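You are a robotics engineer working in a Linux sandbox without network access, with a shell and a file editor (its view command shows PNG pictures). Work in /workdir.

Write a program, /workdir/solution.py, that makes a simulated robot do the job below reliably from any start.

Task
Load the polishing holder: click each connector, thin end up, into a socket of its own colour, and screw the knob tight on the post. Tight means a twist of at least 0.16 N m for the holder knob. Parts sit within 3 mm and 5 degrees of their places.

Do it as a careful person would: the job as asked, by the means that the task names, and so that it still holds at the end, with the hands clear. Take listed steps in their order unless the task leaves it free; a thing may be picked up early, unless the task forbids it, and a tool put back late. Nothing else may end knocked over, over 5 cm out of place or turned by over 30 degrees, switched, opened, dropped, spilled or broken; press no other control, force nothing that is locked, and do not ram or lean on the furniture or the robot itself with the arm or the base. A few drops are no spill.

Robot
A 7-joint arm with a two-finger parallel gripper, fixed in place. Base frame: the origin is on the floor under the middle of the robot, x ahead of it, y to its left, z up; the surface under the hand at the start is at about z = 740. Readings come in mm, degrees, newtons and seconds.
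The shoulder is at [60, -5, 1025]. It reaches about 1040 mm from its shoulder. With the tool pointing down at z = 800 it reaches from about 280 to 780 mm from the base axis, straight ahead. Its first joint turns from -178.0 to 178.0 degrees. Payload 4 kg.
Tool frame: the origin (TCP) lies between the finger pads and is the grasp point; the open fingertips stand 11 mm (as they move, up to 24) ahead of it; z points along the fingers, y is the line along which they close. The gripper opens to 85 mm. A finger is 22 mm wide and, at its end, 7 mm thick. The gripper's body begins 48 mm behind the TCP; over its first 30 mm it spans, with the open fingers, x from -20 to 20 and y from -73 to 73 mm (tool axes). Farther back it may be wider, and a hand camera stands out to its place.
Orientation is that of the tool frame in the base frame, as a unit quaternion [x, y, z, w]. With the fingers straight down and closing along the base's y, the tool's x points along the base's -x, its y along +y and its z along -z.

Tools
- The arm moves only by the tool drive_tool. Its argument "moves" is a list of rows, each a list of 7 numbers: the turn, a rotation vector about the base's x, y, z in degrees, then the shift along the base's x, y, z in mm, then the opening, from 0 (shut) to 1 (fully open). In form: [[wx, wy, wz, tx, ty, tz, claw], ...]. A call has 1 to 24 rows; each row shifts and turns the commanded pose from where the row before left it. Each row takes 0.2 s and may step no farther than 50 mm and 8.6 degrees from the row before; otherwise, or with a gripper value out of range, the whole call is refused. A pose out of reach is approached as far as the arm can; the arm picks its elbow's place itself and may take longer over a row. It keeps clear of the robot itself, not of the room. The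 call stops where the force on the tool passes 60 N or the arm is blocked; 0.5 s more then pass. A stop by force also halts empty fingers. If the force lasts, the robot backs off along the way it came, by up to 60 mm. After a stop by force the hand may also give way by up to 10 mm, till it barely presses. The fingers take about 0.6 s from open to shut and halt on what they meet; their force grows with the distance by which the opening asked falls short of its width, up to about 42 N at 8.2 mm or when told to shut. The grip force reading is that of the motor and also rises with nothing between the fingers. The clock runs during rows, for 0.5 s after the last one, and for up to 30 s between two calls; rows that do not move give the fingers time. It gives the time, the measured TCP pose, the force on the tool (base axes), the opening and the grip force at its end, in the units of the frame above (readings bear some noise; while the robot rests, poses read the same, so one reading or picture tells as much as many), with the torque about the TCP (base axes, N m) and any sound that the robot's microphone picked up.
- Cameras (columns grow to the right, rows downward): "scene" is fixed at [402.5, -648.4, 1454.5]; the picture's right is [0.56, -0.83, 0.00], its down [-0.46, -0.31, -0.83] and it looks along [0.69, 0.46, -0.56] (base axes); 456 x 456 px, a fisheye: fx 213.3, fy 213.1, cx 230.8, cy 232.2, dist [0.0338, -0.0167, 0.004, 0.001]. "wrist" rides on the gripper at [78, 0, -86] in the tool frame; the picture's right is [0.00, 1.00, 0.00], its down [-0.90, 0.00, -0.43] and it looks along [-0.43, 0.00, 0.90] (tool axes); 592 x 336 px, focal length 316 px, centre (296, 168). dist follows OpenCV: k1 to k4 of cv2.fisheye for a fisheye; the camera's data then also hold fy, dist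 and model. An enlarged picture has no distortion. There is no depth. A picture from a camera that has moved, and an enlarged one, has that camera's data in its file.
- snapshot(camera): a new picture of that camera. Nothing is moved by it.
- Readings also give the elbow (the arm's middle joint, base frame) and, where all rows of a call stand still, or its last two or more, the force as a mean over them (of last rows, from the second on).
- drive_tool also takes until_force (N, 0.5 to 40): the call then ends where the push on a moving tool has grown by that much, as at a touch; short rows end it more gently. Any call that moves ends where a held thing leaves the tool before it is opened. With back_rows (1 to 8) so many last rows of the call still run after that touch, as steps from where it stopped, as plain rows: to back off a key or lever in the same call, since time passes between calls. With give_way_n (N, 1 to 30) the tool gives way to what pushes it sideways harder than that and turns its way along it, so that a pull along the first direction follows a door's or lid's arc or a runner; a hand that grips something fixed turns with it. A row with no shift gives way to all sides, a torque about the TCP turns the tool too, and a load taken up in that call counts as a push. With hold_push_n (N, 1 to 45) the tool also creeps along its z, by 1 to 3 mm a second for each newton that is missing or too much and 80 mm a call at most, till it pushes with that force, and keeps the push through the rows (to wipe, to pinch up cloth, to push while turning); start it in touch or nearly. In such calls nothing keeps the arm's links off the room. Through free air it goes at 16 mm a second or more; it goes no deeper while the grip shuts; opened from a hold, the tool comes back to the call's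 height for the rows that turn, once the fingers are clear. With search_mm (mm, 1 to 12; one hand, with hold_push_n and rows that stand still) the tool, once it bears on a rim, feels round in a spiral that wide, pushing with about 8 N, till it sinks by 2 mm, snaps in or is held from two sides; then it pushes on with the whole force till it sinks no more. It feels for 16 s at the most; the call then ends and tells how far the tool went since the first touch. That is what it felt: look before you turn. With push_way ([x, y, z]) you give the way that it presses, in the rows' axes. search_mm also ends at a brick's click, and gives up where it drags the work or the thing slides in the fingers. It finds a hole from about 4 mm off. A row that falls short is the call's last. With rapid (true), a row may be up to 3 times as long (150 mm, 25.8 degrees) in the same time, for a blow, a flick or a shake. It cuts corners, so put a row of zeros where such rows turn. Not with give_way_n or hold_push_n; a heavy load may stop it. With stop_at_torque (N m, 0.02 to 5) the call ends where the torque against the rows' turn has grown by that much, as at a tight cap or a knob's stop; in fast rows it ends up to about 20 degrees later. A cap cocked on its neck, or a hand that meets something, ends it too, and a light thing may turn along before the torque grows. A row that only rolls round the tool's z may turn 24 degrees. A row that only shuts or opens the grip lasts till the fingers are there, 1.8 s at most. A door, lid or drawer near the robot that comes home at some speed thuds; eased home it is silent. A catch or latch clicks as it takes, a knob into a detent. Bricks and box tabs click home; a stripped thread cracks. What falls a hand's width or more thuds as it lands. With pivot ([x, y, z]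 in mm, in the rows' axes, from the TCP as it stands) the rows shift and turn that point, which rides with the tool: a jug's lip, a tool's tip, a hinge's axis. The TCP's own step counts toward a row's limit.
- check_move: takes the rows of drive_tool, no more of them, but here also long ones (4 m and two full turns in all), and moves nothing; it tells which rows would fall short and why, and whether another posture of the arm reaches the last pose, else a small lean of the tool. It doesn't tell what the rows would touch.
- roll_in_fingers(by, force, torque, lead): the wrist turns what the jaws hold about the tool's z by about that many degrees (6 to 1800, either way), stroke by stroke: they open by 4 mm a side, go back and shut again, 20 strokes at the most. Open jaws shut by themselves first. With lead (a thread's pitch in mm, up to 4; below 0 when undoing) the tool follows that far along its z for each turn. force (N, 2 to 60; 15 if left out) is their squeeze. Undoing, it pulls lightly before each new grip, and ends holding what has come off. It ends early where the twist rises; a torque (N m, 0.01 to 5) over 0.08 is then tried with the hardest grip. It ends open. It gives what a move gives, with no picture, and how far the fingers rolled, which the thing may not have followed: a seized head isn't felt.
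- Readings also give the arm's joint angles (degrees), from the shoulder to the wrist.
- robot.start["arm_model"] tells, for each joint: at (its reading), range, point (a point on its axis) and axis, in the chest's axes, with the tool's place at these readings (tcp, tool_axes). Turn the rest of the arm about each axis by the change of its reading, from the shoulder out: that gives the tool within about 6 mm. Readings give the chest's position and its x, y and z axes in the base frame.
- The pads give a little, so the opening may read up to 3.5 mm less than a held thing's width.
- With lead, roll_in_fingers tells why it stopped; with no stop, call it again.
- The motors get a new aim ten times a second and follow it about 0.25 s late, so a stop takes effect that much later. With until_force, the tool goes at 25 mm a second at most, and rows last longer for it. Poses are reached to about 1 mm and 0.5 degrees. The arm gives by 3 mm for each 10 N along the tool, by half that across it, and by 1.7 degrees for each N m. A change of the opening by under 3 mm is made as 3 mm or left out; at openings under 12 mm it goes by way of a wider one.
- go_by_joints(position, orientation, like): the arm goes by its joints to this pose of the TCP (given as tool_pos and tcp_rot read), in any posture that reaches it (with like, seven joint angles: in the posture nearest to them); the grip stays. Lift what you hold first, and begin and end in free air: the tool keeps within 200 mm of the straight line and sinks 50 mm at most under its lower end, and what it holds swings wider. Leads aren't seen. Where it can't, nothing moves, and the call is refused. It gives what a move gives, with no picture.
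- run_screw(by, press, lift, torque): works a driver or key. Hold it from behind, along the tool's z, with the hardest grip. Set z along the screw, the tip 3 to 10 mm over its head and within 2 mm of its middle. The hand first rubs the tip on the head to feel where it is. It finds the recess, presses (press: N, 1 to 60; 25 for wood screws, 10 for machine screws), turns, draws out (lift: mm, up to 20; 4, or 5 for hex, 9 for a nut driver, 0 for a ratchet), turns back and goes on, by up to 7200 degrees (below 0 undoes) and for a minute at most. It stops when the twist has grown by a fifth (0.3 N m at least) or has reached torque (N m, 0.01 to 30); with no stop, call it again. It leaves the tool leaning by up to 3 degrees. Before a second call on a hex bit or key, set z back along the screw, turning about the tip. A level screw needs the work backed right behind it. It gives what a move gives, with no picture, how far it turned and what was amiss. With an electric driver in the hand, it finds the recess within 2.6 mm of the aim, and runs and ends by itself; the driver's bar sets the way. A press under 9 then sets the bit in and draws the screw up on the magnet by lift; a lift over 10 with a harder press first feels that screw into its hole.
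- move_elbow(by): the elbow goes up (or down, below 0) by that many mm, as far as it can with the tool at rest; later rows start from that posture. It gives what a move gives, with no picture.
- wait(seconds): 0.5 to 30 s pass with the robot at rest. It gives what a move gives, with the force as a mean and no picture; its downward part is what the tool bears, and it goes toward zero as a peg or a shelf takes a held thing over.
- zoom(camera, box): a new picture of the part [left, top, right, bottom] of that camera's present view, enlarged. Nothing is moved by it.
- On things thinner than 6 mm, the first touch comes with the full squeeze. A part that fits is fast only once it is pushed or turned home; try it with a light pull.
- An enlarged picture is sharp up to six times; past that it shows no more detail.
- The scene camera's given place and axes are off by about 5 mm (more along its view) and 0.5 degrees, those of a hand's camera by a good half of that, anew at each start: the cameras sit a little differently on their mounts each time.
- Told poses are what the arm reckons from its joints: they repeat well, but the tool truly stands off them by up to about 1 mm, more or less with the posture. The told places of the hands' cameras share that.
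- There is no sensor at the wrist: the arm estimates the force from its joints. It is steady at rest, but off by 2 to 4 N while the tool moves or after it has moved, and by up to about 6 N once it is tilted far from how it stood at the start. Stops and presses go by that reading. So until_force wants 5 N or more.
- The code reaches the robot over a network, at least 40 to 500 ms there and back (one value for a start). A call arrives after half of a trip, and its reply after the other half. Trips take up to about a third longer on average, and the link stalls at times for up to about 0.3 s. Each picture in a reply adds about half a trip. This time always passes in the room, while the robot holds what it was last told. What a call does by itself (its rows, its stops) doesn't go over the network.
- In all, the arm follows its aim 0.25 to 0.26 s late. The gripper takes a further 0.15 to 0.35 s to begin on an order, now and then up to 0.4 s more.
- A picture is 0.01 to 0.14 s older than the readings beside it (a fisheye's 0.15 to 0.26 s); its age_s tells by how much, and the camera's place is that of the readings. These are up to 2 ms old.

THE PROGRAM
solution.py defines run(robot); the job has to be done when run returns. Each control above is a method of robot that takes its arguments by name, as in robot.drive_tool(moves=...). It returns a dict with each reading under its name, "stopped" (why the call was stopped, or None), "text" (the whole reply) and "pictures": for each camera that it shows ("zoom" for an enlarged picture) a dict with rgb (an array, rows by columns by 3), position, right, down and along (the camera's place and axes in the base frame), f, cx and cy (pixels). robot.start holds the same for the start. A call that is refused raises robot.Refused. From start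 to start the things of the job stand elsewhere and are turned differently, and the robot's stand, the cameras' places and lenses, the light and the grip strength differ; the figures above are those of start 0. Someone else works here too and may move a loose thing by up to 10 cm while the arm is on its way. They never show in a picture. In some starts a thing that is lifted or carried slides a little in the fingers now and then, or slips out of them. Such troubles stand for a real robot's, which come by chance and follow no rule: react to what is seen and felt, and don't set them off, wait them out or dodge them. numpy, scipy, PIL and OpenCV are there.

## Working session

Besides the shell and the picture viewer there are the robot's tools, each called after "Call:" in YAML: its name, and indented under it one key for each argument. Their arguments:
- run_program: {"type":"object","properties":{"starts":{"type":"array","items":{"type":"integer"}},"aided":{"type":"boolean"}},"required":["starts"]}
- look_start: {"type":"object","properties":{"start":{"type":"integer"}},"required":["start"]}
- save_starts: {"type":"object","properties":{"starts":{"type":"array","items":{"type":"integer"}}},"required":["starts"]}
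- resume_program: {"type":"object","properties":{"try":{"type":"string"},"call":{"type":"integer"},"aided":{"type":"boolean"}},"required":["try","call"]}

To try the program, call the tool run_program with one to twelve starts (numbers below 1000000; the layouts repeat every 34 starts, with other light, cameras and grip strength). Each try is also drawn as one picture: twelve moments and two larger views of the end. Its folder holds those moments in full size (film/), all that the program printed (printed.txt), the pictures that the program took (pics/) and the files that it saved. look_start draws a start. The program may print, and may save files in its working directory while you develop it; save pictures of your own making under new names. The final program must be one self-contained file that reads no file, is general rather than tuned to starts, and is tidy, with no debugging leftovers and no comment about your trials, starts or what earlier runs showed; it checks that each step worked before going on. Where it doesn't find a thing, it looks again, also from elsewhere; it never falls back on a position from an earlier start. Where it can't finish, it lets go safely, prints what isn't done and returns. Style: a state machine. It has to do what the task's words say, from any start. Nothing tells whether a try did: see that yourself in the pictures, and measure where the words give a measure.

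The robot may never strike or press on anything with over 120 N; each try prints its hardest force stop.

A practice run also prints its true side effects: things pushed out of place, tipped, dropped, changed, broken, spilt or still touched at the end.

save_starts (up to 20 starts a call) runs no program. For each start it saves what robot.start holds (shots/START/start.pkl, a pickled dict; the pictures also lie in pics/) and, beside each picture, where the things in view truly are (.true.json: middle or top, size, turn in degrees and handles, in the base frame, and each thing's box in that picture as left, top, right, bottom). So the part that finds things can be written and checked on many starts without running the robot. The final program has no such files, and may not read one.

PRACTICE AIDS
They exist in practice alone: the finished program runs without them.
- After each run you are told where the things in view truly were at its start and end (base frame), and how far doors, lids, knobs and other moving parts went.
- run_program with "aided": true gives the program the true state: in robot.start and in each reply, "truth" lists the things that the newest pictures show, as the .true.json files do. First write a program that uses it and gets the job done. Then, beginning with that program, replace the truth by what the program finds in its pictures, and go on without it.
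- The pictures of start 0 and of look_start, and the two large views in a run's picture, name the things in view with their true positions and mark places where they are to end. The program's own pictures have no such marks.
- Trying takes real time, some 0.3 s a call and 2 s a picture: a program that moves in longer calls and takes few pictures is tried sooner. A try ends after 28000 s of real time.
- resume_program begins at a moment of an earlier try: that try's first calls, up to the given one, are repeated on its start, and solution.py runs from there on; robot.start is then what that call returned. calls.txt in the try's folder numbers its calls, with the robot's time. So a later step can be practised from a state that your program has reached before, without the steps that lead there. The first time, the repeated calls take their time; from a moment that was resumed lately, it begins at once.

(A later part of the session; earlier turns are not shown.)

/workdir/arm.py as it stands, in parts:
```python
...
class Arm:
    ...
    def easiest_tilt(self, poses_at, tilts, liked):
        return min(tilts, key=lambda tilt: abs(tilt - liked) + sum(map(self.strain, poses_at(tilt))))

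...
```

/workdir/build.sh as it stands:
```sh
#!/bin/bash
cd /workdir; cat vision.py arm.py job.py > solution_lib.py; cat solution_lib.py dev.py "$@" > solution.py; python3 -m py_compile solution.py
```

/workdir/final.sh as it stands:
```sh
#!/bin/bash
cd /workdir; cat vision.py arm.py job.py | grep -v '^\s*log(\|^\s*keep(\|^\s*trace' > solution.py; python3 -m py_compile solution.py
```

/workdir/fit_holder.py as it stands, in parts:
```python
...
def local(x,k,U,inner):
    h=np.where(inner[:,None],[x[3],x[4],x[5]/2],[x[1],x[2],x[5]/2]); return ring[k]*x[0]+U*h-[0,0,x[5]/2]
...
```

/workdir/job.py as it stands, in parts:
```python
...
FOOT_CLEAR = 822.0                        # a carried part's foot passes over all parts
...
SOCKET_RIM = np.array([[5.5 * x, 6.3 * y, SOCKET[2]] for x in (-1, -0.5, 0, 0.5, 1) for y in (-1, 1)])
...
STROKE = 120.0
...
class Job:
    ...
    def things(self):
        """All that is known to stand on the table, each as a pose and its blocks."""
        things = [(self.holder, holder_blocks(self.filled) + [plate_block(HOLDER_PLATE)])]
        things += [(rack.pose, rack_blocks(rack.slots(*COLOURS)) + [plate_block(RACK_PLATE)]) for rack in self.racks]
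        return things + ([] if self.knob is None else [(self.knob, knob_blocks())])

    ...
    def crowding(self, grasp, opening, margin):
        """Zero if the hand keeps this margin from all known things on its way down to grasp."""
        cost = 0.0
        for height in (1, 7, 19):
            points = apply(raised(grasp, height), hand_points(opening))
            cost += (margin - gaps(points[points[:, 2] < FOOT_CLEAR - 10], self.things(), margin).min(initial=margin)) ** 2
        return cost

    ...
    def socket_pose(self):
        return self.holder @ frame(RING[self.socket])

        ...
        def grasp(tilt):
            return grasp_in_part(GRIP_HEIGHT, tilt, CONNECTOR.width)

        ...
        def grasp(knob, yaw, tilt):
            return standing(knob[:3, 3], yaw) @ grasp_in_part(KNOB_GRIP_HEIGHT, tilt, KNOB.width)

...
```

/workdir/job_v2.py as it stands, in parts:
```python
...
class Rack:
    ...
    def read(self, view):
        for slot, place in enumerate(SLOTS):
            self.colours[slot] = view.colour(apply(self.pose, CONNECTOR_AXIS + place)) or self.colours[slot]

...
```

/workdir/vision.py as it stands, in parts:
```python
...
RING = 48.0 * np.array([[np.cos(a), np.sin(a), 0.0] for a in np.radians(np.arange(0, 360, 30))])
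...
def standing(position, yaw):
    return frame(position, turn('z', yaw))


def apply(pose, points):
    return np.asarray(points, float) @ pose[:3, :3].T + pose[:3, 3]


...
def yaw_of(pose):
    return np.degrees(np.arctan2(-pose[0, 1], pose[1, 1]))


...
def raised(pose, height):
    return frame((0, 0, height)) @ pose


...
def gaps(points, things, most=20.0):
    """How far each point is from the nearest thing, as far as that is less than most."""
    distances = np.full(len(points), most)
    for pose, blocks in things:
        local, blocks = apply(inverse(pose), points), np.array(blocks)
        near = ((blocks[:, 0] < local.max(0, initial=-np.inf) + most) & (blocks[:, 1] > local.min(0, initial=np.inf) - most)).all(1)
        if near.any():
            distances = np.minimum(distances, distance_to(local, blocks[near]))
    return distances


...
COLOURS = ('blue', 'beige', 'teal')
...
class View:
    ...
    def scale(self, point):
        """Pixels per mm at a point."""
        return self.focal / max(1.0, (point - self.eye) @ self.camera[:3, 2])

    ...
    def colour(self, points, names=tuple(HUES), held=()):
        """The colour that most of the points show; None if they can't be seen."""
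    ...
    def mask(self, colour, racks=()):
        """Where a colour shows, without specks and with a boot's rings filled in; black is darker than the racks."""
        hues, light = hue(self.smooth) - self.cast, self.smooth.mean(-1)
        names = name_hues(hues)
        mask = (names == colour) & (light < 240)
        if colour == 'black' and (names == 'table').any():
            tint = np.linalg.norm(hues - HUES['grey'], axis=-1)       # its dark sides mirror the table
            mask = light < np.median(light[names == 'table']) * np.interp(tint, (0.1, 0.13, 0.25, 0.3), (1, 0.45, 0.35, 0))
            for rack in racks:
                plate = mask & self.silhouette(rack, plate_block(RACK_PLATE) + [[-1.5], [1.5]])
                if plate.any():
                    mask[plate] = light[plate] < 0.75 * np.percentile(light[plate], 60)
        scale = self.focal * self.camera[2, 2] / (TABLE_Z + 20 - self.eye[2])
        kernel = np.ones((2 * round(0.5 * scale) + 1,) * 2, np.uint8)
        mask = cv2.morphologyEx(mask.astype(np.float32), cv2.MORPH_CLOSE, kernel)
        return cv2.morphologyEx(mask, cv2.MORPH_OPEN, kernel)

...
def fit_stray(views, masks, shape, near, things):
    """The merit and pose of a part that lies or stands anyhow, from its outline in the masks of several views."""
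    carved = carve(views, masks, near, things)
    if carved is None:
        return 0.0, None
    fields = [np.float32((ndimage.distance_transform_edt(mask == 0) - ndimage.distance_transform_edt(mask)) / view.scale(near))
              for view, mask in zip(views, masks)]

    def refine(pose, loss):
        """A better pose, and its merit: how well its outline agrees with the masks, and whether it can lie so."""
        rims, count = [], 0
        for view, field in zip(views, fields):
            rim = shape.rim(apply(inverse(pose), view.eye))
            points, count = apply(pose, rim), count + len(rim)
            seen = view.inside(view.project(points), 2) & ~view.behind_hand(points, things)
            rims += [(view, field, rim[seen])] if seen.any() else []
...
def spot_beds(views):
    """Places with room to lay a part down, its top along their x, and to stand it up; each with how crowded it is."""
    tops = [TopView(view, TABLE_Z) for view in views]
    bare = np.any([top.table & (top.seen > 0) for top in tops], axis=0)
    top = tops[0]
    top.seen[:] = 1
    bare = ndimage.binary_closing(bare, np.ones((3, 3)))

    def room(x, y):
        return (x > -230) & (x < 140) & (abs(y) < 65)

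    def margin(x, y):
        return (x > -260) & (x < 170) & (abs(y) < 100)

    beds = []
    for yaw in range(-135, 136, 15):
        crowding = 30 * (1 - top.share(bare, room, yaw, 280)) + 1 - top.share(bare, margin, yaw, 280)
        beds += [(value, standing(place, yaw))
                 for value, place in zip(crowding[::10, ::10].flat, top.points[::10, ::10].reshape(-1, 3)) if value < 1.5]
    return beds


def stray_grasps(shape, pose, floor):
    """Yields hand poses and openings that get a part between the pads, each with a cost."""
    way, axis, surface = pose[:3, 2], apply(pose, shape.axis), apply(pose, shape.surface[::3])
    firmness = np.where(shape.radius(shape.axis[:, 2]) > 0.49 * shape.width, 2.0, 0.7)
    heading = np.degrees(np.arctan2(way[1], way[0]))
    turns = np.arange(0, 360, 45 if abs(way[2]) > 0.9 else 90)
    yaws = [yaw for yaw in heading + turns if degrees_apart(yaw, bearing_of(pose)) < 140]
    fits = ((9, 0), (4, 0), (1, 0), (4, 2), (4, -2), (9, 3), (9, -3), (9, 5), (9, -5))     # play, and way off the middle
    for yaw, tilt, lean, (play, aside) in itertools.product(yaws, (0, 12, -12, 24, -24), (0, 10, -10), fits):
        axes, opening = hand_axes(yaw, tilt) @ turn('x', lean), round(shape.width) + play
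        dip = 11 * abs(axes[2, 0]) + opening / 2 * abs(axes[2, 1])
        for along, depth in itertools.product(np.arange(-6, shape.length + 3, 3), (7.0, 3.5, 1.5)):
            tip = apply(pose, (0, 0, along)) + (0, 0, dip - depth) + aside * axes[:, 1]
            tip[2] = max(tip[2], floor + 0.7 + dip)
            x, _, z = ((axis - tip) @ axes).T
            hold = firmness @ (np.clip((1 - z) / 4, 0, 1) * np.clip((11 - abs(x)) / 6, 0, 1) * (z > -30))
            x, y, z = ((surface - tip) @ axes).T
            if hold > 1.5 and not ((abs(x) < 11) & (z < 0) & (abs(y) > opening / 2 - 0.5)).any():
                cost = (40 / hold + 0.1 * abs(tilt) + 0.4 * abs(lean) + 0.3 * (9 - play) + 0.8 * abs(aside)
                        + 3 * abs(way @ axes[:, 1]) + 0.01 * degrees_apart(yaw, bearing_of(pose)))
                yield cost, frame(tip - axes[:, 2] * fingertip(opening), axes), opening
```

```bash
cd /workdir && sed -n 1080,1610p solution.py
```

```text
        """Where the part in the fingers is."""
        return self.arm.tool @ self.in_hand

    def take(self, part, least, most, well_held=False):
        """Shuts the fingers on the part at this pose; they must stop between two widths."""
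        if not least < self.arm.grip(0) < most:
            raise Trouble('the fingers did not get the part')
        self.in_hand, self.well_held = inverse(self.arm.tool) @ part, well_held

    def release(self, opening):
        self.last_seen, self.in_hand = self.held[:3, 3], None
        self.arm.grip(opening)

    def carry(self, place):
        """Takes the held part to above a place, high enough to pass over all others."""
        arm = self.arm
        arm.travel(raised(place, FOOT_CLEAR - place[2, 3]) @ inverse(self.in_hand),
                   FOOT_CLEAR + arm.aim[2, 3] - apply(arm.aim, self.in_hand[:3, 3])[2])
        if arm.opening < 3:
            raise Trouble('the part has slipped out')

    def carry_to_holder(self, place):
        """Carries the held part to above a place on the holder, and follows the holder if it was moved."""
        for _ in range(3):
            self.carry(place())
            fit = self.fit_holder(self.arm.look(self.holder[:3, 3], 1.3), self.holder)
            if fit.match > 0.65:
                self.holder = fit.pose
                return
            self.holder = self.find_holder()
        raise Trouble('the holder does not show clearly')

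    # ---- getting ready

    def prepare(self):
        """Turns the hand so that its camera is on the outer side."""
        self.arm.take_posture(self.station(STATIONS[0]), HIGH + 60)
        self.arm.cast = TopView(self.arm.look(), TABLE_Z).cast
        return self.study_holder

    def study_holder(self):
        """Finds the holder, calibrates the camera on it and reads its colours."""
        holder, fits = self.find_holder(), []
        for yaw, tilt in ((0, 32), (-50, 15), (50, 15), (0, 10)):
            fits.append(self.fit_holder(self.view_of(holder[:3, 3], yaw, tilt, 230, 1.8), holder, NEAR + [(2, 4, 2)]))
            if fits[-1].match < 0.7:
                raise Trouble('the holder is not where it was')
        mount, holder, disagreement = calibrate(fits)
        if disagreement > 1.0:
            raise Trouble('the views of the holder disagree')
        readings = [[fit.view.colour(apply(holder, SOCKET_RIM + place), COLOURS, None) for fit in fits] for place in RING]
        self.socket_colours = [max(COLOURS, key=reading.count) for reading in readings]
        self.holder, self.arm.mount_error = holder, twist(mount)
        self.find_racks()
        self.knob = self.find_knob()
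        return self.choose

    def take_stock(self):
        """Looks anew where the holder and the racks are and what is in the racks."""
        self.arm.grip(FULL_OPENING)
        self.check_holder()
        self.find_racks()
        return self.choose

    def open_sockets(self, *colours):
        return [socket for socket in SOCKET_ORDER
                if socket not in self.filled | self.given_up and self.socket_colours[socket] in colours]

    def choose(self):
        """A connector that is missing from the racks comes first, since it may lie in the way."""
        sockets = self.open_sockets(*COLOURS)
        if not sockets:
            return self.inspect
        missing = [colour for colour in COLOURS
                   if len(self.open_sockets(colour)) > sum(len(rack.slots(colour)) for rack in self.racks)]
        self.shape, self.colour = CONNECTOR, missing[0] if missing else self.socket_colours[sockets[0]]
        self.socket = self.open_sockets(self.colour)[0]
        return self.find_stray if missing else self.pick_from_rack

    # ---- connectors

    def socket_pose(self):
        return self.holder @ frame(RING[self.socket])

    def hover_over(self, connector):
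        """Takes the open fingers to above a standing connector; returns their grasp in its frame."""
        def grasp(tilt):
            return grasp_in_part(GRIP_HEIGHT, tilt, CONNECTOR.width)

        tilt = self.arm.easiest_tilt(
            lambda tilt: [raised(end, 40) @ grasp(tilt) for end in (connector, self.socket_pose())], range(4, 30, 2), 10)
        self.arm.asked_opening = 20
        self.arm.travel(raised(connector, 45) @ grasp(tilt), CLEAR)
        return grasp(tilt)

    def take_connector(self, connector, grasp):
        self.arm.go(connector @ grasp, stride=10, until_force=12)
        self.take(connector, 8.2, 11, well_held=True)
        self.misses = 0
        return self.carry_connector

    def pick_from_rack(self):
        rack, slot = next((rack, slot) for rack in self.racks for slot in rack.slots(self.colour))
        grasp = self.hover_over(rack.pose @ frame(SLOTS[slot]))
        view = self.arm.look(apply(rack.pose, SLOTS[slot]), 1.5)
        fit = Fit(view, rack_outline, rack.pose, LEVEL, NEAR, ())
        if fit.match < 0.5 or view.colour(apply(fit.pose, CONNECTOR_AXIS + SLOTS[slot])) != self.colour:
            raise Trouble('the connector is not where it was')
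        rack.pose, rack.colours[slot] = fit.pose, None
        return self.take_connector(rack.pose @ frame(SLOTS[slot]), grasp)

    def carry_connector(self):
        self.carry_to_holder(self.socket_pose)
        return self.aim_connector

    def measure_connector(self):
        """Updates how the connector sits in the fingers; returns whether it has slid."""
        fit = fit_held_connector(self.arm.look(apply(self.held, (0, 0, 25)), 3.3), self.held)
        shift, spin = difference(self.held, fit.pose)
        if fit.match < 0.6:
            raise Trouble('the connector does not show clearly in the fingers')
        self.in_hand = inverse(self.arm.tool) @ fit.pose
        return np.linalg.norm(shift) > 2.0 or np.linalg.norm(spin) > 3.0

    def aim_connector(self):
        """Measures the connector just over its socket, where the socket's floor sets off its foot."""
        arm = self.arm
        eye = apply(inverse(self.in_hand) @ arm.mount, (0, 0, 0))
        hover = self.socket_pose() @ frame((eye[0] / eye[2] * (HOVER + 1.5 - SOCKET[2]) - BODY[0], 0, HOVER))
        arm.go(raised(hover, FOOT_CLEAR - hover[2, 3]) @ inverse(self.in_hand))
        arm.go(hover @ inverse(self.in_hand), stride=10, until_force=8)
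        return self.gauge_connector if self.measure_connector() else self.push_connector

    def gauge_connector(self):
        """One picture leaves open how far the foot is from the camera; a touch on the holder's plate tells."""
        def corner():
            return self.holder @ frame((-50, np.copysign(50, RING[self.socket][1]), 0))

        arm = self.arm
        self.misses += 1
        if self.misses >= len(AIM_OFFSETS):
            return self.lay_stray
        self.carry_to_holder(corner)
        self.measure_connector()
        arm.go(raised(corner(), 25) @ inverse(self.in_hand), stride=10, until_force=8)
        if not arm.touch_down(36):
            raise Trouble('the connector did not touch the plate')
        sight = self.held[:3, 3] - apply(arm.tool @ arm.mount, (0, 0, 0))
        self.in_hand = inverse(arm.tool) @ frame(sight * (corner()[2, 3] - self.held[2, 3]) / sight[2]) @ self.held
        arm.go(raised(arm.aim, 12))
        self.measure_connector()
        hand = inverse(self.in_hand)
        lowest = apply(hand, [(x, 0, fingertip(arm.opening)) for x in (-11, 11)])[:, 2].min()
        if not (10 < lowest < 21 and -3 < np.degrees(np.arcsin(hand[0, 2])) < 33):
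            return self.lay_stray
        self.carry(self.socket_pose())
        return self.aim_connector

    def push_connector(self):
        """Pushes in small steps, keeping the side force low, till the connector clicks."""
        arm, socket = self.arm, self.socket_pose()
        arm.go(socket @ frame((*AIM_OFFSETS[self.misses], HOVER - 2)) @ inverse(self.in_hand), stride=5)
        rest = arm.force
        inward = -turn('z', bearing_of(socket))[:, 0]
        arm.touch_down(14)
        for _ in range(14):
            load, height = arm.force - rest, self.held[2, 3] - socket[2, 3]
            on_rim = load[2] > 11 and height > SOCKET[2] - 0.4
            if arm.heard('snap', 'click') or on_rim or load[2] > 32 or height < -3:
                break
            arm.drive([arm.row(0.7 * inward + (*np.clip(0.25 * load[:2], -1, 1), -3)), arm.row(), arm.row()])
        clicked = arm.heard('snap', 'click')
        arm.unload()
        if not clicked:
            return self.gauge_connector
        self.filled.add(self.socket)
        self.searches, self.tried_grasps = 0, []
        self.release(13)
        arm.go(raised(arm.aim, 42), stride=14)
        return self.choose

    def inspect(self):
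        """Each socket that has clicked must show its connector."""
        self.arm.asked_opening = FULL_OPENING
        views = [self.check_holder(), self.view_of(self.holder[:3, 3], yaw_of(self.holder), 8, 260, 1.8)]
        empty = {socket for socket in self.filled if all(
            view.colour(apply(self.holder, CONNECTOR_AXIS + RING[socket])) != self.socket_colours[socket]
            for view in views)}
        if empty and self.shape is CONNECTOR:
            self.filled -= empty
            raise Trouble('a connector is missing from its socket')
        self.shape, self.colour = KNOB, 'black'
        if self.turned > 0 and self.fit_knob(self.knob_on_post(), 4.0, freedom=ON_TABLE).match > 0.6:
            return self.regrip_knob
        return self.find_stray if self.knob is None else self.pick_knob

    # ---- a part that was dropped, or has to be taken anew

    def stray_places(self, near):
        """Yields places where the missing part may be: near where it was last, then on the holder, then anywhere."""
        def spot(view):
            places = spot_strays(view, self.mask(view), self.shape, self.things_of_colour(), self.things())
            return sorted(places, key=lambda place: np.linalg.norm(place - near))

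        yield from spot(self.view_of(np.array([*near[:2], TABLE_Z]), 0, 22, 300, 1.0))
        yield from spot(self.view_of(self.holder[:3, 3], 0, 22, 300, 1.8))
        yield from self.search(spot)
        yield self.holder[:3, 3]

    def views_around(self, place):
        """Pictures of a place from those sides that the arm can get to."""
        bearing, views = bearing_of(frame(place)) + (0, 15, -15)[self.searches % 3], []
        for yaw, tilt in STRAY_VIEWS:
            if self.arm.strain(self.arm.viewpoint(place, bearing + yaw, tilt, 260)) < 30:
                with contextlib.suppress(Trouble):
                    views.append(self.view_of(place, bearing + yaw, tilt, 260, 2.2))
                self.untangle()
        return views

    def locate_stray(self):
        near, tried = self.holder[:3, 3] if self.last_seen is None else self.last_seen, []
        for place in self.stray_places(near):
            if any(np.linalg.norm(place - old) < 15 for old in tried):
                continue
            tried.append(place)
            views = self.views_around(place)
            if len(views) >= 3:
                merit, pose = fit_stray(views, [self.mask(view) for view in views], self.shape, place, self.things())
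                if merit > (0.55 if np.linalg.norm(place - near) < 40 else 0.65):
                    return pose
        return None

    def find_stray(self):
        """Finds the part, and tells from how it lies what brings it nearer to standing on the table."""
        if self.searches > MOST_SEARCHES:
            if self.shape is KNOB:
                return self.withdraw
            self.given_up.add(self.socket)
            self.searches = 0
            return self.choose
        self.arm.grip(FULL_OPENING)
        self.untangle()
        self.stray = self.locate_stray()
        self.searches += 1
        if self.stray is None:
            self.searches += MOST_SEARCHES // 3
            raise Trouble(f'a {self.colour} part was not found')
        way, foot = self.stray[:3, 2], self.stray[:3, 3]
        self.last_seen = foot
        if self.shape is KNOB and abs(way[2]) > 0.97 and np.linalg.norm((foot - self.holder[:3, 3])[:2]) < 6:
            return self.regrip_knob
        if way[2] > 0.97 and foot[2] < self.table + 3:
            if self.shape is KNOB:
                self.knob, self.bed = self.on_table(frame(foot)), None
                return self.pick_knob
            if self.stood is not None and np.linalg.norm(foot - self.stood[:3, 3]) < 15:
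                return self.pick_from_table
        if self.bed is not None and np.linalg.norm((foot - self.bed[:3, 3])[:2]) < 30:
            if way @ self.bed[:3, 0] > max(0.8, 3 * abs(way @ self.bed[:3, 1])) or way[2] < -0.97:
                return self.raise_stray
        return self.fetch_stray

    def find_bed(self):
        """A free place on the table where the hand can lean far over."""
        def cost(rated):
            crowding, bed = rated
            poses = [bed @ grasp_in_part(5, tilt, CONNECTOR.width) for tilt in (0, *RAISING_TILTS)]
            aside = degrees_apart(yaw_of(bed), bearing_of(bed))
            awkward = sum(map(self.arm.strain, poses)) + max(0, abs(aside - 80) - 30)
            return crowding + 0.05 * awkward + 0.003 * abs(np.hypot(*bed[:2, 3]) - 580)

        beds = spot_beds(list(self.survey()))
        if not beds:
            raise Trouble('there is no room to put a part down')
        return self.on_table(min(beds, key=cost)[1])

    def stray_grasp(self):
        """The pose and opening that take the stray part firmly, with room around the fingers."""
        best = np.inf, None, None
        for cost, grasp, opening in sorted(stray_grasps(self.shape, self.stray, self.table), key=lambda g: g[0]):
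            cost += 0.2 * self.arm.strain(raised(grasp, 40))
            cost += 8 * sum(np.linalg.norm(old[:3, 3] - grasp[:3, 3]) < 5 for old in self.tried_grasps)
            if cost < best[0]:
                cost += 1.5 * self.crowding(grasp, opening, 2.0)
                best = min(best, (cost, grasp, opening), key=lambda g: g[0])
        if best[1] is None:
            raise Trouble('there is no way to take the part')
        return best[1:]

    def fetch_stray(self):
        arm = self.arm
        if self.bed is None:
            self.bed = self.find_bed()
        grasp, arm.asked_opening = self.stray_grasp()
        self.tried_grasps.append(grasp)
        arm.travel(raised(grasp, 70), CLEAR)
        if arm.touch_down(70):
            arm.go(raised(arm.aim, 1))
        if arm.tool[2, 3] > grasp[2, 3] + 9:
            raise Trouble('something is in the way of the fingers')
        self.take(self.stray, 3, self.shape.width + 5)
        self.tried_grasps.pop()
        arm.go(raised(arm.aim, 70), stride=10, until_force=10)
        return self.lay_stray

    def set_down(self, axes, place):
        """Lowers the held part, with the hand in these axes, till its foot is over place and the table is touched."""
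        arm = self.arm
        part = apply(self.in_hand, self.shape.surface) @ axes.T
        fingers = hand_points(arm.opening) @ axes.T
        foot = axes @ self.in_hand[:3, 3]
        pose = frame(place - (*foot[:2], min(part[:, 2].min(), fingers[:, 2].min())), axes)
        above = raised(pose, FOOT_CLEAR - TABLE_Z)
        arm.travel(above, above[2, 3])
        arm.lift_elbow()
        arm.go(raised(pose, 25))
        if arm.opening < 3:
            raise Trouble('the part has slipped out')
        if not arm.touch_down(46):
            raise Trouble('the part did not touch the table')
        arm.unload()

    def lay_stray(self):
        """Puts the held part on the bed: lying along it, or a knob on its end if it is nearly so."""
        self.well_held = False
        if self.bed is None:
            self.bed = self.find_bed()
        on_end = self.shape is KNOB and abs(self.held[2, 2]) > 0.7
        goal = np.array([0, 0, np.sign(self.held[2, 2])]) if on_end else self.bed[:3, 0]
        yaws = [yaw for yaw in yaw_of(self.bed) + np.array([0, 90, -90, 180])
                if degrees_apart(yaw, bearing_of(self.bed)) < 140]
        axes = max((hand_axes(yaw, tilt) for yaw in yaws for tilt in range(-25, 26, 5)),
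                   key=lambda axes: goal @ axes @ self.in_hand[:3, 2] + 0.003 * np.cos(np.radians(hand_yaw(axes))))
        self.set_down(axes, self.bed[:3, 3])
        self.release(self.shape.width + 11)
        self.arm.rise(CLEAR)
        return self.find_stray

    def raise_stray(self):
        """Turns the part by a quarter at most: from its head onto its side, or from its side onto its foot."""
        arm, way = self.arm, self.stray[:3, 2]
        yaw = yaw_of(self.bed) if way[2] < -0.7 else np.degrees(np.arctan2(way[1], way[0]))
        middle = apply(self.stray, (0, 0, np.mean(self.shape.handle)))
        place = self.on_table(standing(middle, yaw))
        grasp = place @ grasp_in_part(max(0, middle[2] - self.table - 11), RAISING_TILTS[0], self.shape.width)
        arm.asked_opening = self.shape.width + 13
        arm.travel(raised(grasp, 12), CLEAR)
        if arm.touch_down(14):
            arm.go(raised(arm.aim, 1))
        self.take(self.stray, self.shape.width - 3, self.shape.width + 4)
        broad_side = arm.opening > BODY[0] + BODY[1]
        arm.go(raised(arm.aim, 70))
        slant = np.degrees(np.arcsin(way[2])) if way[2] > 0.2 else 0
        self.set_down(hand_axes(yaw, RAISING_TILTS[1] - slant), self.bed[:3, 3])
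        quarter = 0 if broad_side else -90 * np.sign(np.sin(np.radians(yaw - bearing_of(self.bed))))
        self.stood = standing(self.bed[:3, 3], yaw + quarter)
        self.release(self.shape.width + 21)
        arm.go(raised(arm.aim, 70), frame(self.bed[:3, 3] + (0, 0, 130), hand_axes(yaw, 10)))
        return self.find_stray

    def pick_from_table(self):
        connector = self.on_table(standing(apply(self.stray, (0, 0, 20)), yaw_of(self.stood)))
        grasp = self.hover_over(connector)
        fit = Fit(self.arm.look(apply(connector, (0, 0, 25)), 4.0), connector_outline, connector, LEVEL,
                  [(0, 3, 0.3), (1, 3, 0.3), (5, 10, 5)], ())
        if fit.match < 0.5:
            raise Trouble('the connector is not where it was')
        self.stood = self.bed = None
        return self.take_connector(fit.pose, grasp)

    # ---- the knob

    def knob_on_post(self):
        height = max(POST_SHOULDER, THREAD_START - THREAD_PITCH * self.turned / 360)
        return standing(apply(self.holder, (0, 0, height)), bearing_of(self.holder))

    def pick_knob(self):
        def grasp(knob, yaw, tilt):
            return standing(knob[:3, 3], yaw) @ grasp_in_part(KNOB_GRIP_HEIGHT, tilt, KNOB.width)

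        arm, knob, post = self.arm, self.knob, self.knob_on_post()
        self.knob, self.last_seen, self.turned = None, knob[:3, 3], 0.0
        yaw = min(bearing_of(knob) + np.array([0, 30, -30, 60, -60, 90]),
                  key=lambda yaw: self.crowding(grasp(knob, yaw, 12), 50, 5.0))
        tilt = arm.easiest_tilt(lambda tilt: [raised(grasp(knob, yaw, tilt), 40), raised(grasp(post, yaw_of(post), tilt), 40)],
                                range(10, 32, 2), 12)
        arm.asked_opening = 50
        arm.travel(raised(grasp(knob, yaw, tilt), 55), CLEAR)
        for _ in range(2):
            fit = self.fit_knob(knob, 3.0)
            if fit.match < 0.5:
                self.knob = self.find_knob()
                raise Trouble('the knob is not where it was')
            knob = fit.pose
            arm.go(grasp(knob, yaw, tilt), stride=10, until_force=12)
        self.take(standing(knob[:3, 3], yaw), 27, 35)
        return self.set_knob

    def set_knob(self):
        """Sets the knob over the end of the post, the hand turned back for the first stroke."""
        def post():
            return standing(apply(self.holder, (0, 0, POST_TOP)), bearing_of(self.holder) + STROKE / 2)

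        arm = self.arm
        self.carry_to_holder(post)
        fit = self.fit_knob(self.held, 3.0, freedom=np.array([3, 1, 0, 0, 0, 15]))
        slid = np.linalg.norm(fit.pose[:3, 3] - self.held[:3, 3])
        if slid > 2.5 or fit.match < 0.45:
            raise Trouble('the knob has slid in the fingers')
        arm.go(raised(post(), 3) @ inverse(self.in_hand), stride=10, until_force=8)
        arm.touch_down(14)
        if not -5.5 < self.held[2, 3] - post()[2, 3] < -1.5:
            raise Trouble('the knob did not go over the post')
        self.last_seen, self.in_hand = self.held[:3, 3], None
        return self.screw_knob

    def swing(self, degrees, **options):
        """Turns the hand about the post; clockwise it follows the thread down."""
        arm, rows = self.arm, []
        count = int(np.ceil(max(abs(degrees) / 8, 1)))
        spin, radius = (0, 0, degrees / count), arm.aim[:3, 3] - self.holder[:3, 3]
        for _ in range(count):
            turned = turn('z', spin[2]) @ radius
            rows.append(arm.row(turned - radius + (0, 0, THREAD_PITCH * min(0, spin[2]) / 360), spin))
            radius = turned
        return arm.drive(rows + [arm.row()] * 2, **options)

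    def regrip_knob(self, then=None):
        """Goes back with open fingers and takes the knob again, as upright as the arm's reach allows."""
        def grasp(yaw, tilt):
            return knob @ standing((0, 0, 0), yaw) @ grasp_in_part(KNOB_GRIP_HEIGHT, tilt, KNOB.width)

        arm, knob = self.arm, self.knob_on_post()
        tilt = arm.easiest_tilt(lambda tilt: [grasp(side * STROKE / 2, tilt) for side in (-1, 0, 1)], range(0, 32, 2), 0)
        arm.grip(42)
        if arm.aim[2, 3] > CLEAR:
            arm.travel(raised(grasp(STROKE / 2, tilt), 25), CLEAR)
        else:
            self.swing(yaw_of(knob) + STROKE / 2 - hand_yaw(arm.aim))
        arm.go(grasp(STROKE / 2, tilt), stride=10)
        if not 27 < arm.grip(0) < 35:
            raise Trouble('the knob is not on the post')
        return then or self.screw_knob

    def screw_knob(self):
        start = hand_yaw(self.arm.tool)
        stopped = self.swing(-STROKE, stop_at_torque=0.35)
        self.turned += start - hand_yaw(self.arm.tool)
        if self.turned > TURN_TO_SEAT + 900:
            self.turned = 0.0
            raise Trouble('the knob does not take the thread')
        return self.regrip_knob(self.tighten_knob if stopped else self.screw_knob)

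    def tighten_knob(self):
        """Turns on by degrees; the twist is what the wrist is rid of when the fingers open."""
        arm = self.arm
        rest = arm.steady_torque()
        for _ in range(25):
            self.swing(-1.0)
            self.turned += 1.0
            if arm.torque - rest > TIGHTEN_TO:
                break
        loaded = arm.steady_torque()
        arm.grip(42)
        twisted = loaded - arm.steady_torque()
        self.tight = twisted > TIGHT and self.turned > TURN_TO_SEAT - 360
        self.tightenings += 1
        if not self.tight and self.tightenings % 5 == 0:
            raise Trouble('the knob does not get tight')
        return self.withdraw if self.tight else self.regrip_knob

    # ---- troubles and the end

    def clear_hand(self):
        """Notes a part that has slipped out, lets go of what is not meant to be held, and rises."""
        arm = self.arm
        if self.holding and arm.opening < 3:
            self.release(13)
        if not self.holding and arm.asked_opening == 0:
            arm.grip(max(13, arm.opening + 5))
        with contextlib.suppress(Trouble):
            arm.rise(CLEAR + 20)
        self.untangle()

    def recover(self):
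        self.clear_hand()
        if self.holder is None:
            return self.prepare
        if not self.holding:
            return self.take_stock
        return self.gauge_connector if self.well_held else self.lay_stray

    def put_down(self):
        self.clear_hand()
        if self.holding:
            self.lay_stray()
        return self.withdraw

    def withdraw(self):
        """Lets go, not before a held part is down, and takes the hand clear."""
        if self.holding:
            self.arm.touch_down(self.arm.aim[2, 3] - TABLE_Z)
            self.release(self.shape.width + 5)
        self.clear_hand()
        self.arm.rise(CLEAR + 80)
        return self.report

    def report(self):
        missing = len(RING) - len(self.filled)
        if missing:
            print(f'Not done: {missing} of {len(RING)} connectors are not clicked into their sockets.')
        if not self.tight:
            print('Not done: the knob is not screwed tight.')
        if self.tight and not missing:
            print('Done: all connectors are clicked in and the knob is tight.')

    def after_trouble(self, state):
        self.troubles += 1
        ending = {self.put_down: self.withdraw, self.withdraw: self.report}
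        return ending.get(state, self.recover if self.troubles <= MOST_TROUBLES else self.put_down)


def run(robot):
    job = Job(robot)
    state = job.prepare
    while state:
        try:
            state = state()
        except (Trouble, robot.Refused, ValueError) as trouble:
            print(f'{state.__name__}: {trouble}')
            state = job.after_trouble(state)
```

```bash
cd /workdir && cp vision.py vision_v4.py && cp job.py job_v4.py && cp arm.py arm_v4.py && python3 - <<'E'
def rep(f, pairs):
    s=open(f).read()
    for a,b in pairs:
        assert s.count(a)==1,(a,s.count(a))
        s=s.replace(a,b)
    open(f,'w').write(s)
rep('vision.py',[
("""        near = ((blocks[:, 0] < local.max(0, initial=-np.inf) + most) & (blocks[:, 1] > local.min(0, initial=np.inf) - most)).all(1)
""","""        low, high = local.min(0, initial=np.inf) - most, local.max(0, initial=-np.inf) + most
        near = ((blocks[:, 0] < high) & (blocks[:, 1] > low)).all(1)
"""),
("""            mask = light < np.median(light[names == 'table']) * np.interp(tint, (0.1, 0.13, 0.25, 0.3), (1, 0.45, 0.35, 0))
""","""            share = np.interp(tint, (0.1, 0.13, 0.25, 0.3), (1, 0.45, 0.35, 0))
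            mask = light < share * np.median(light[names == 'table'])
"""),
("""    fields = [np.float32((ndimage.distance_transform_edt(mask == 0) - ndimage.distance_transform_edt(mask)) / view.scale(near))
              for view, mask in zip(views, masks)]
""","""    depth = ndimage.distance_transform_edt
    fields = [np.float32((depth(mask == 0) - depth(mask)) / view.scale(near)) for view, mask in zip(views, masks)]
"""),
("""        beds += [(value, standing(place, yaw))
                 for value, place in zip(crowding[::10, ::10].flat, top.points[::10, ::10].reshape(-1, 3)) if value < 1.5]
""","""        rated = zip(crowding[::10, ::10].flat, top.points[::10, ::10].reshape(-1, 3))
        beds += [(value, standing(place, yaw)) for value, place in rated if value < 1.5]
"""),
("""    fits = ((9, 0), (4, 0), (1, 0), (4, 2), (4, -2), (9, 3), (9, -3), (9, 5), (9, -5))     # play, and way off the middle
""","""    fits = ((9, 0), (4, 0), (1, 0), (4, 2), (4, -2), (9, 3), (9, -3), (9, 5), (9, -5))
"""),
])
rep('job.py',[
("""            cost += (margin - gaps(points[points[:, 2] < FOOT_CLEAR - 10], self.things(), margin).min(initial=margin)) ** 2
""","""            low = points[points[:, 2] < FOOT_CLEAR - 10]
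            cost += (margin - gaps(low, self.things(), margin).min(initial=margin)) ** 2
"""),
("""        readings = [[fit.view.colour(apply(holder, SOCKET_RIM + place), COLOURS, None) for fit in fits] for place in RING]
""","""        readings = [[fit.view.colour(apply(holder, SOCKET_RIM + place), COLOURS, None) for fit in fits]
                    for place in RING]
"""),
("""        tilt = self.arm.easiest_tilt(
            lambda tilt: [raised(end, 40) @ grasp(tilt) for end in (connector, self.socket_pose())], range(4, 30, 2), 10)
""","""        ends = [raised(end, 40) for end in (connector, self.socket_pose())]
        tilt = self.arm.easiest_tilt(lambda tilt: [end @ grasp(tilt) for end in ends], range(4, 30, 2), 10)
"""),
("""        tilt = arm.easiest_tilt(lambda tilt: [raised(grasp(knob, yaw, tilt), 40), raised(grasp(post, yaw_of(post), tilt), 40)],
                                range(10, 32, 2), 12)
""","""        ends = (raised(knob, 40), yaw), (raised(post, 40), yaw_of(post))
        tilt = arm.easiest_tilt(lambda tilt: [grasp(*end, tilt) for end in ends], range(10, 32, 2), 12)
"""),
("""        tilt = arm.easiest_tilt(lambda tilt: [grasp(side * STROKE / 2, tilt) for side in (-1, 0, 1)], range(0, 32, 2), 0)
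""","""        yaws = -STROKE / 2, 0, STROKE / 2
        tilt = arm.easiest_tilt(lambda tilt: [grasp(yaw, tilt) for yaw in yaws], range(0, 32, 2), 0)
"""),
])
E
./final.sh && awk 'length>120{print FILENAME": "FNR": "length}' solution.py; cat slide.py; ./build.sh slide.py
```

```text
# practice only: treats chosen connectors as slid
_aim = Job.aim_connector; _d2 = set()
def aim_connector(self):
    n = len(self.filled)
    if n in (2, 10) and n not in _d2:
        _d2.add(n); log('FORCED', n)
        if n == 2: return self.lay_stray
        _aim(self); return self.gauge_connector
    return _aim(self)
Job.aim_connector = aim_connector
```

Call:
run_program:
  starts: [17]
  aided: true

```text
start 17: the program ran to its end; ended at 1114 s after 563 calls; force stops 0; side effects: none; picture: runs/029_start17/film.png
truly, at the start (base frame, mm): polishing holder middle [663.0, 110.0, 772.0], turned -97.0 degrees; blue connector middle [667.0, 252.0, 772.0], turned -82.0 degrees; beige connector middle [524.0, 57.0, 772.0], turned -88.0 degrees; blue connector middle [526.0, -7.0, 772.0], turned -88.0 degrees; teal connector middle [671.0, 220.0, 772.0], turned -82.0 degrees; blue connector middle [528.0, -71.0, 772.0], turned -88.0 degrees; beige connector middle [658.0, 315.0, 772.0], turned -82.0 degrees; teal connector middle [525.0, 25.0, 772.0], turned -88.0 degrees; blue connector middle [662.0, 283.0, 772.0], turned -82.0 degrees; beige connector middle [527.0, -39.0, 772.0], turned -88.0 degrees; teal connector middle [523.0, 89.0, 772.0], turned -88.0 degrees; holder knob middle [669.0, -76.0, 754.0], turned 36.0 degrees; connector rack middle [526.0, 9.0, 748.0], turned -88.0 degrees
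truly, at the end (base frame, mm): polishing holder middle [663.0, 110.0, 772.0], turned -97.0 degrees; blue connector middle [711.0, 104.0, 783.0], turned -97.0 degrees; beige connector middle [625.0, 139.0, 783.0], turned -97.0 degrees; teal connector middle [682.0, 65.0, 783.0], turned -97.0 degrees; blue connector middle [615.0, 115.0, 783.0], turned -97.0 degrees; beige connector middle [692.0, 148.0, 783.0], turned -97.0 degrees; teal connector middle [707.0, 128.0, 783.0], turned -97.0 degrees; blue connector middle [657.0, 62.0, 783.0], turned -97.0 degrees; beige connector middle [701.0, 81.0, 783.0], turned -97.0 degrees; teal connector middle [644.0, 154.0, 782.0], turned -97.0 degrees; blue connector middle [669.0, 157.0, 783.0], turned -98.0 degrees; beige connector middle [634.0, 71.0, 783.0], turned -98.0 degrees; teal connector middle [619.0, 91.0, 783.0], turned -97.0 degrees; holder knob middle [663.0, 110.0, 808.0], turned 111.0 degrees; leaflet middle [874.0, 104.0, 873.0], turned -94.0 degrees; connector rack middle [524.0, 9.0, 748.0], turned -88.0 degrees
Done: all connectors are clicked in and the knob is tight.
```

```bash
cd /workdir && ./final.sh && grep -n "log(\|truth\|keep(\|trace\|open(" solution.py; md5sum solution.py
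```

```text
324:    return np.diff(np.log(np.asarray(rgb, np.float32) + 4), axis=-1)
541:        hues, light = hue(rgb), np.log(rgb.mean(-1) + 4)
d7c3831793dbb8290c9aa7810068e881  solution.py
```

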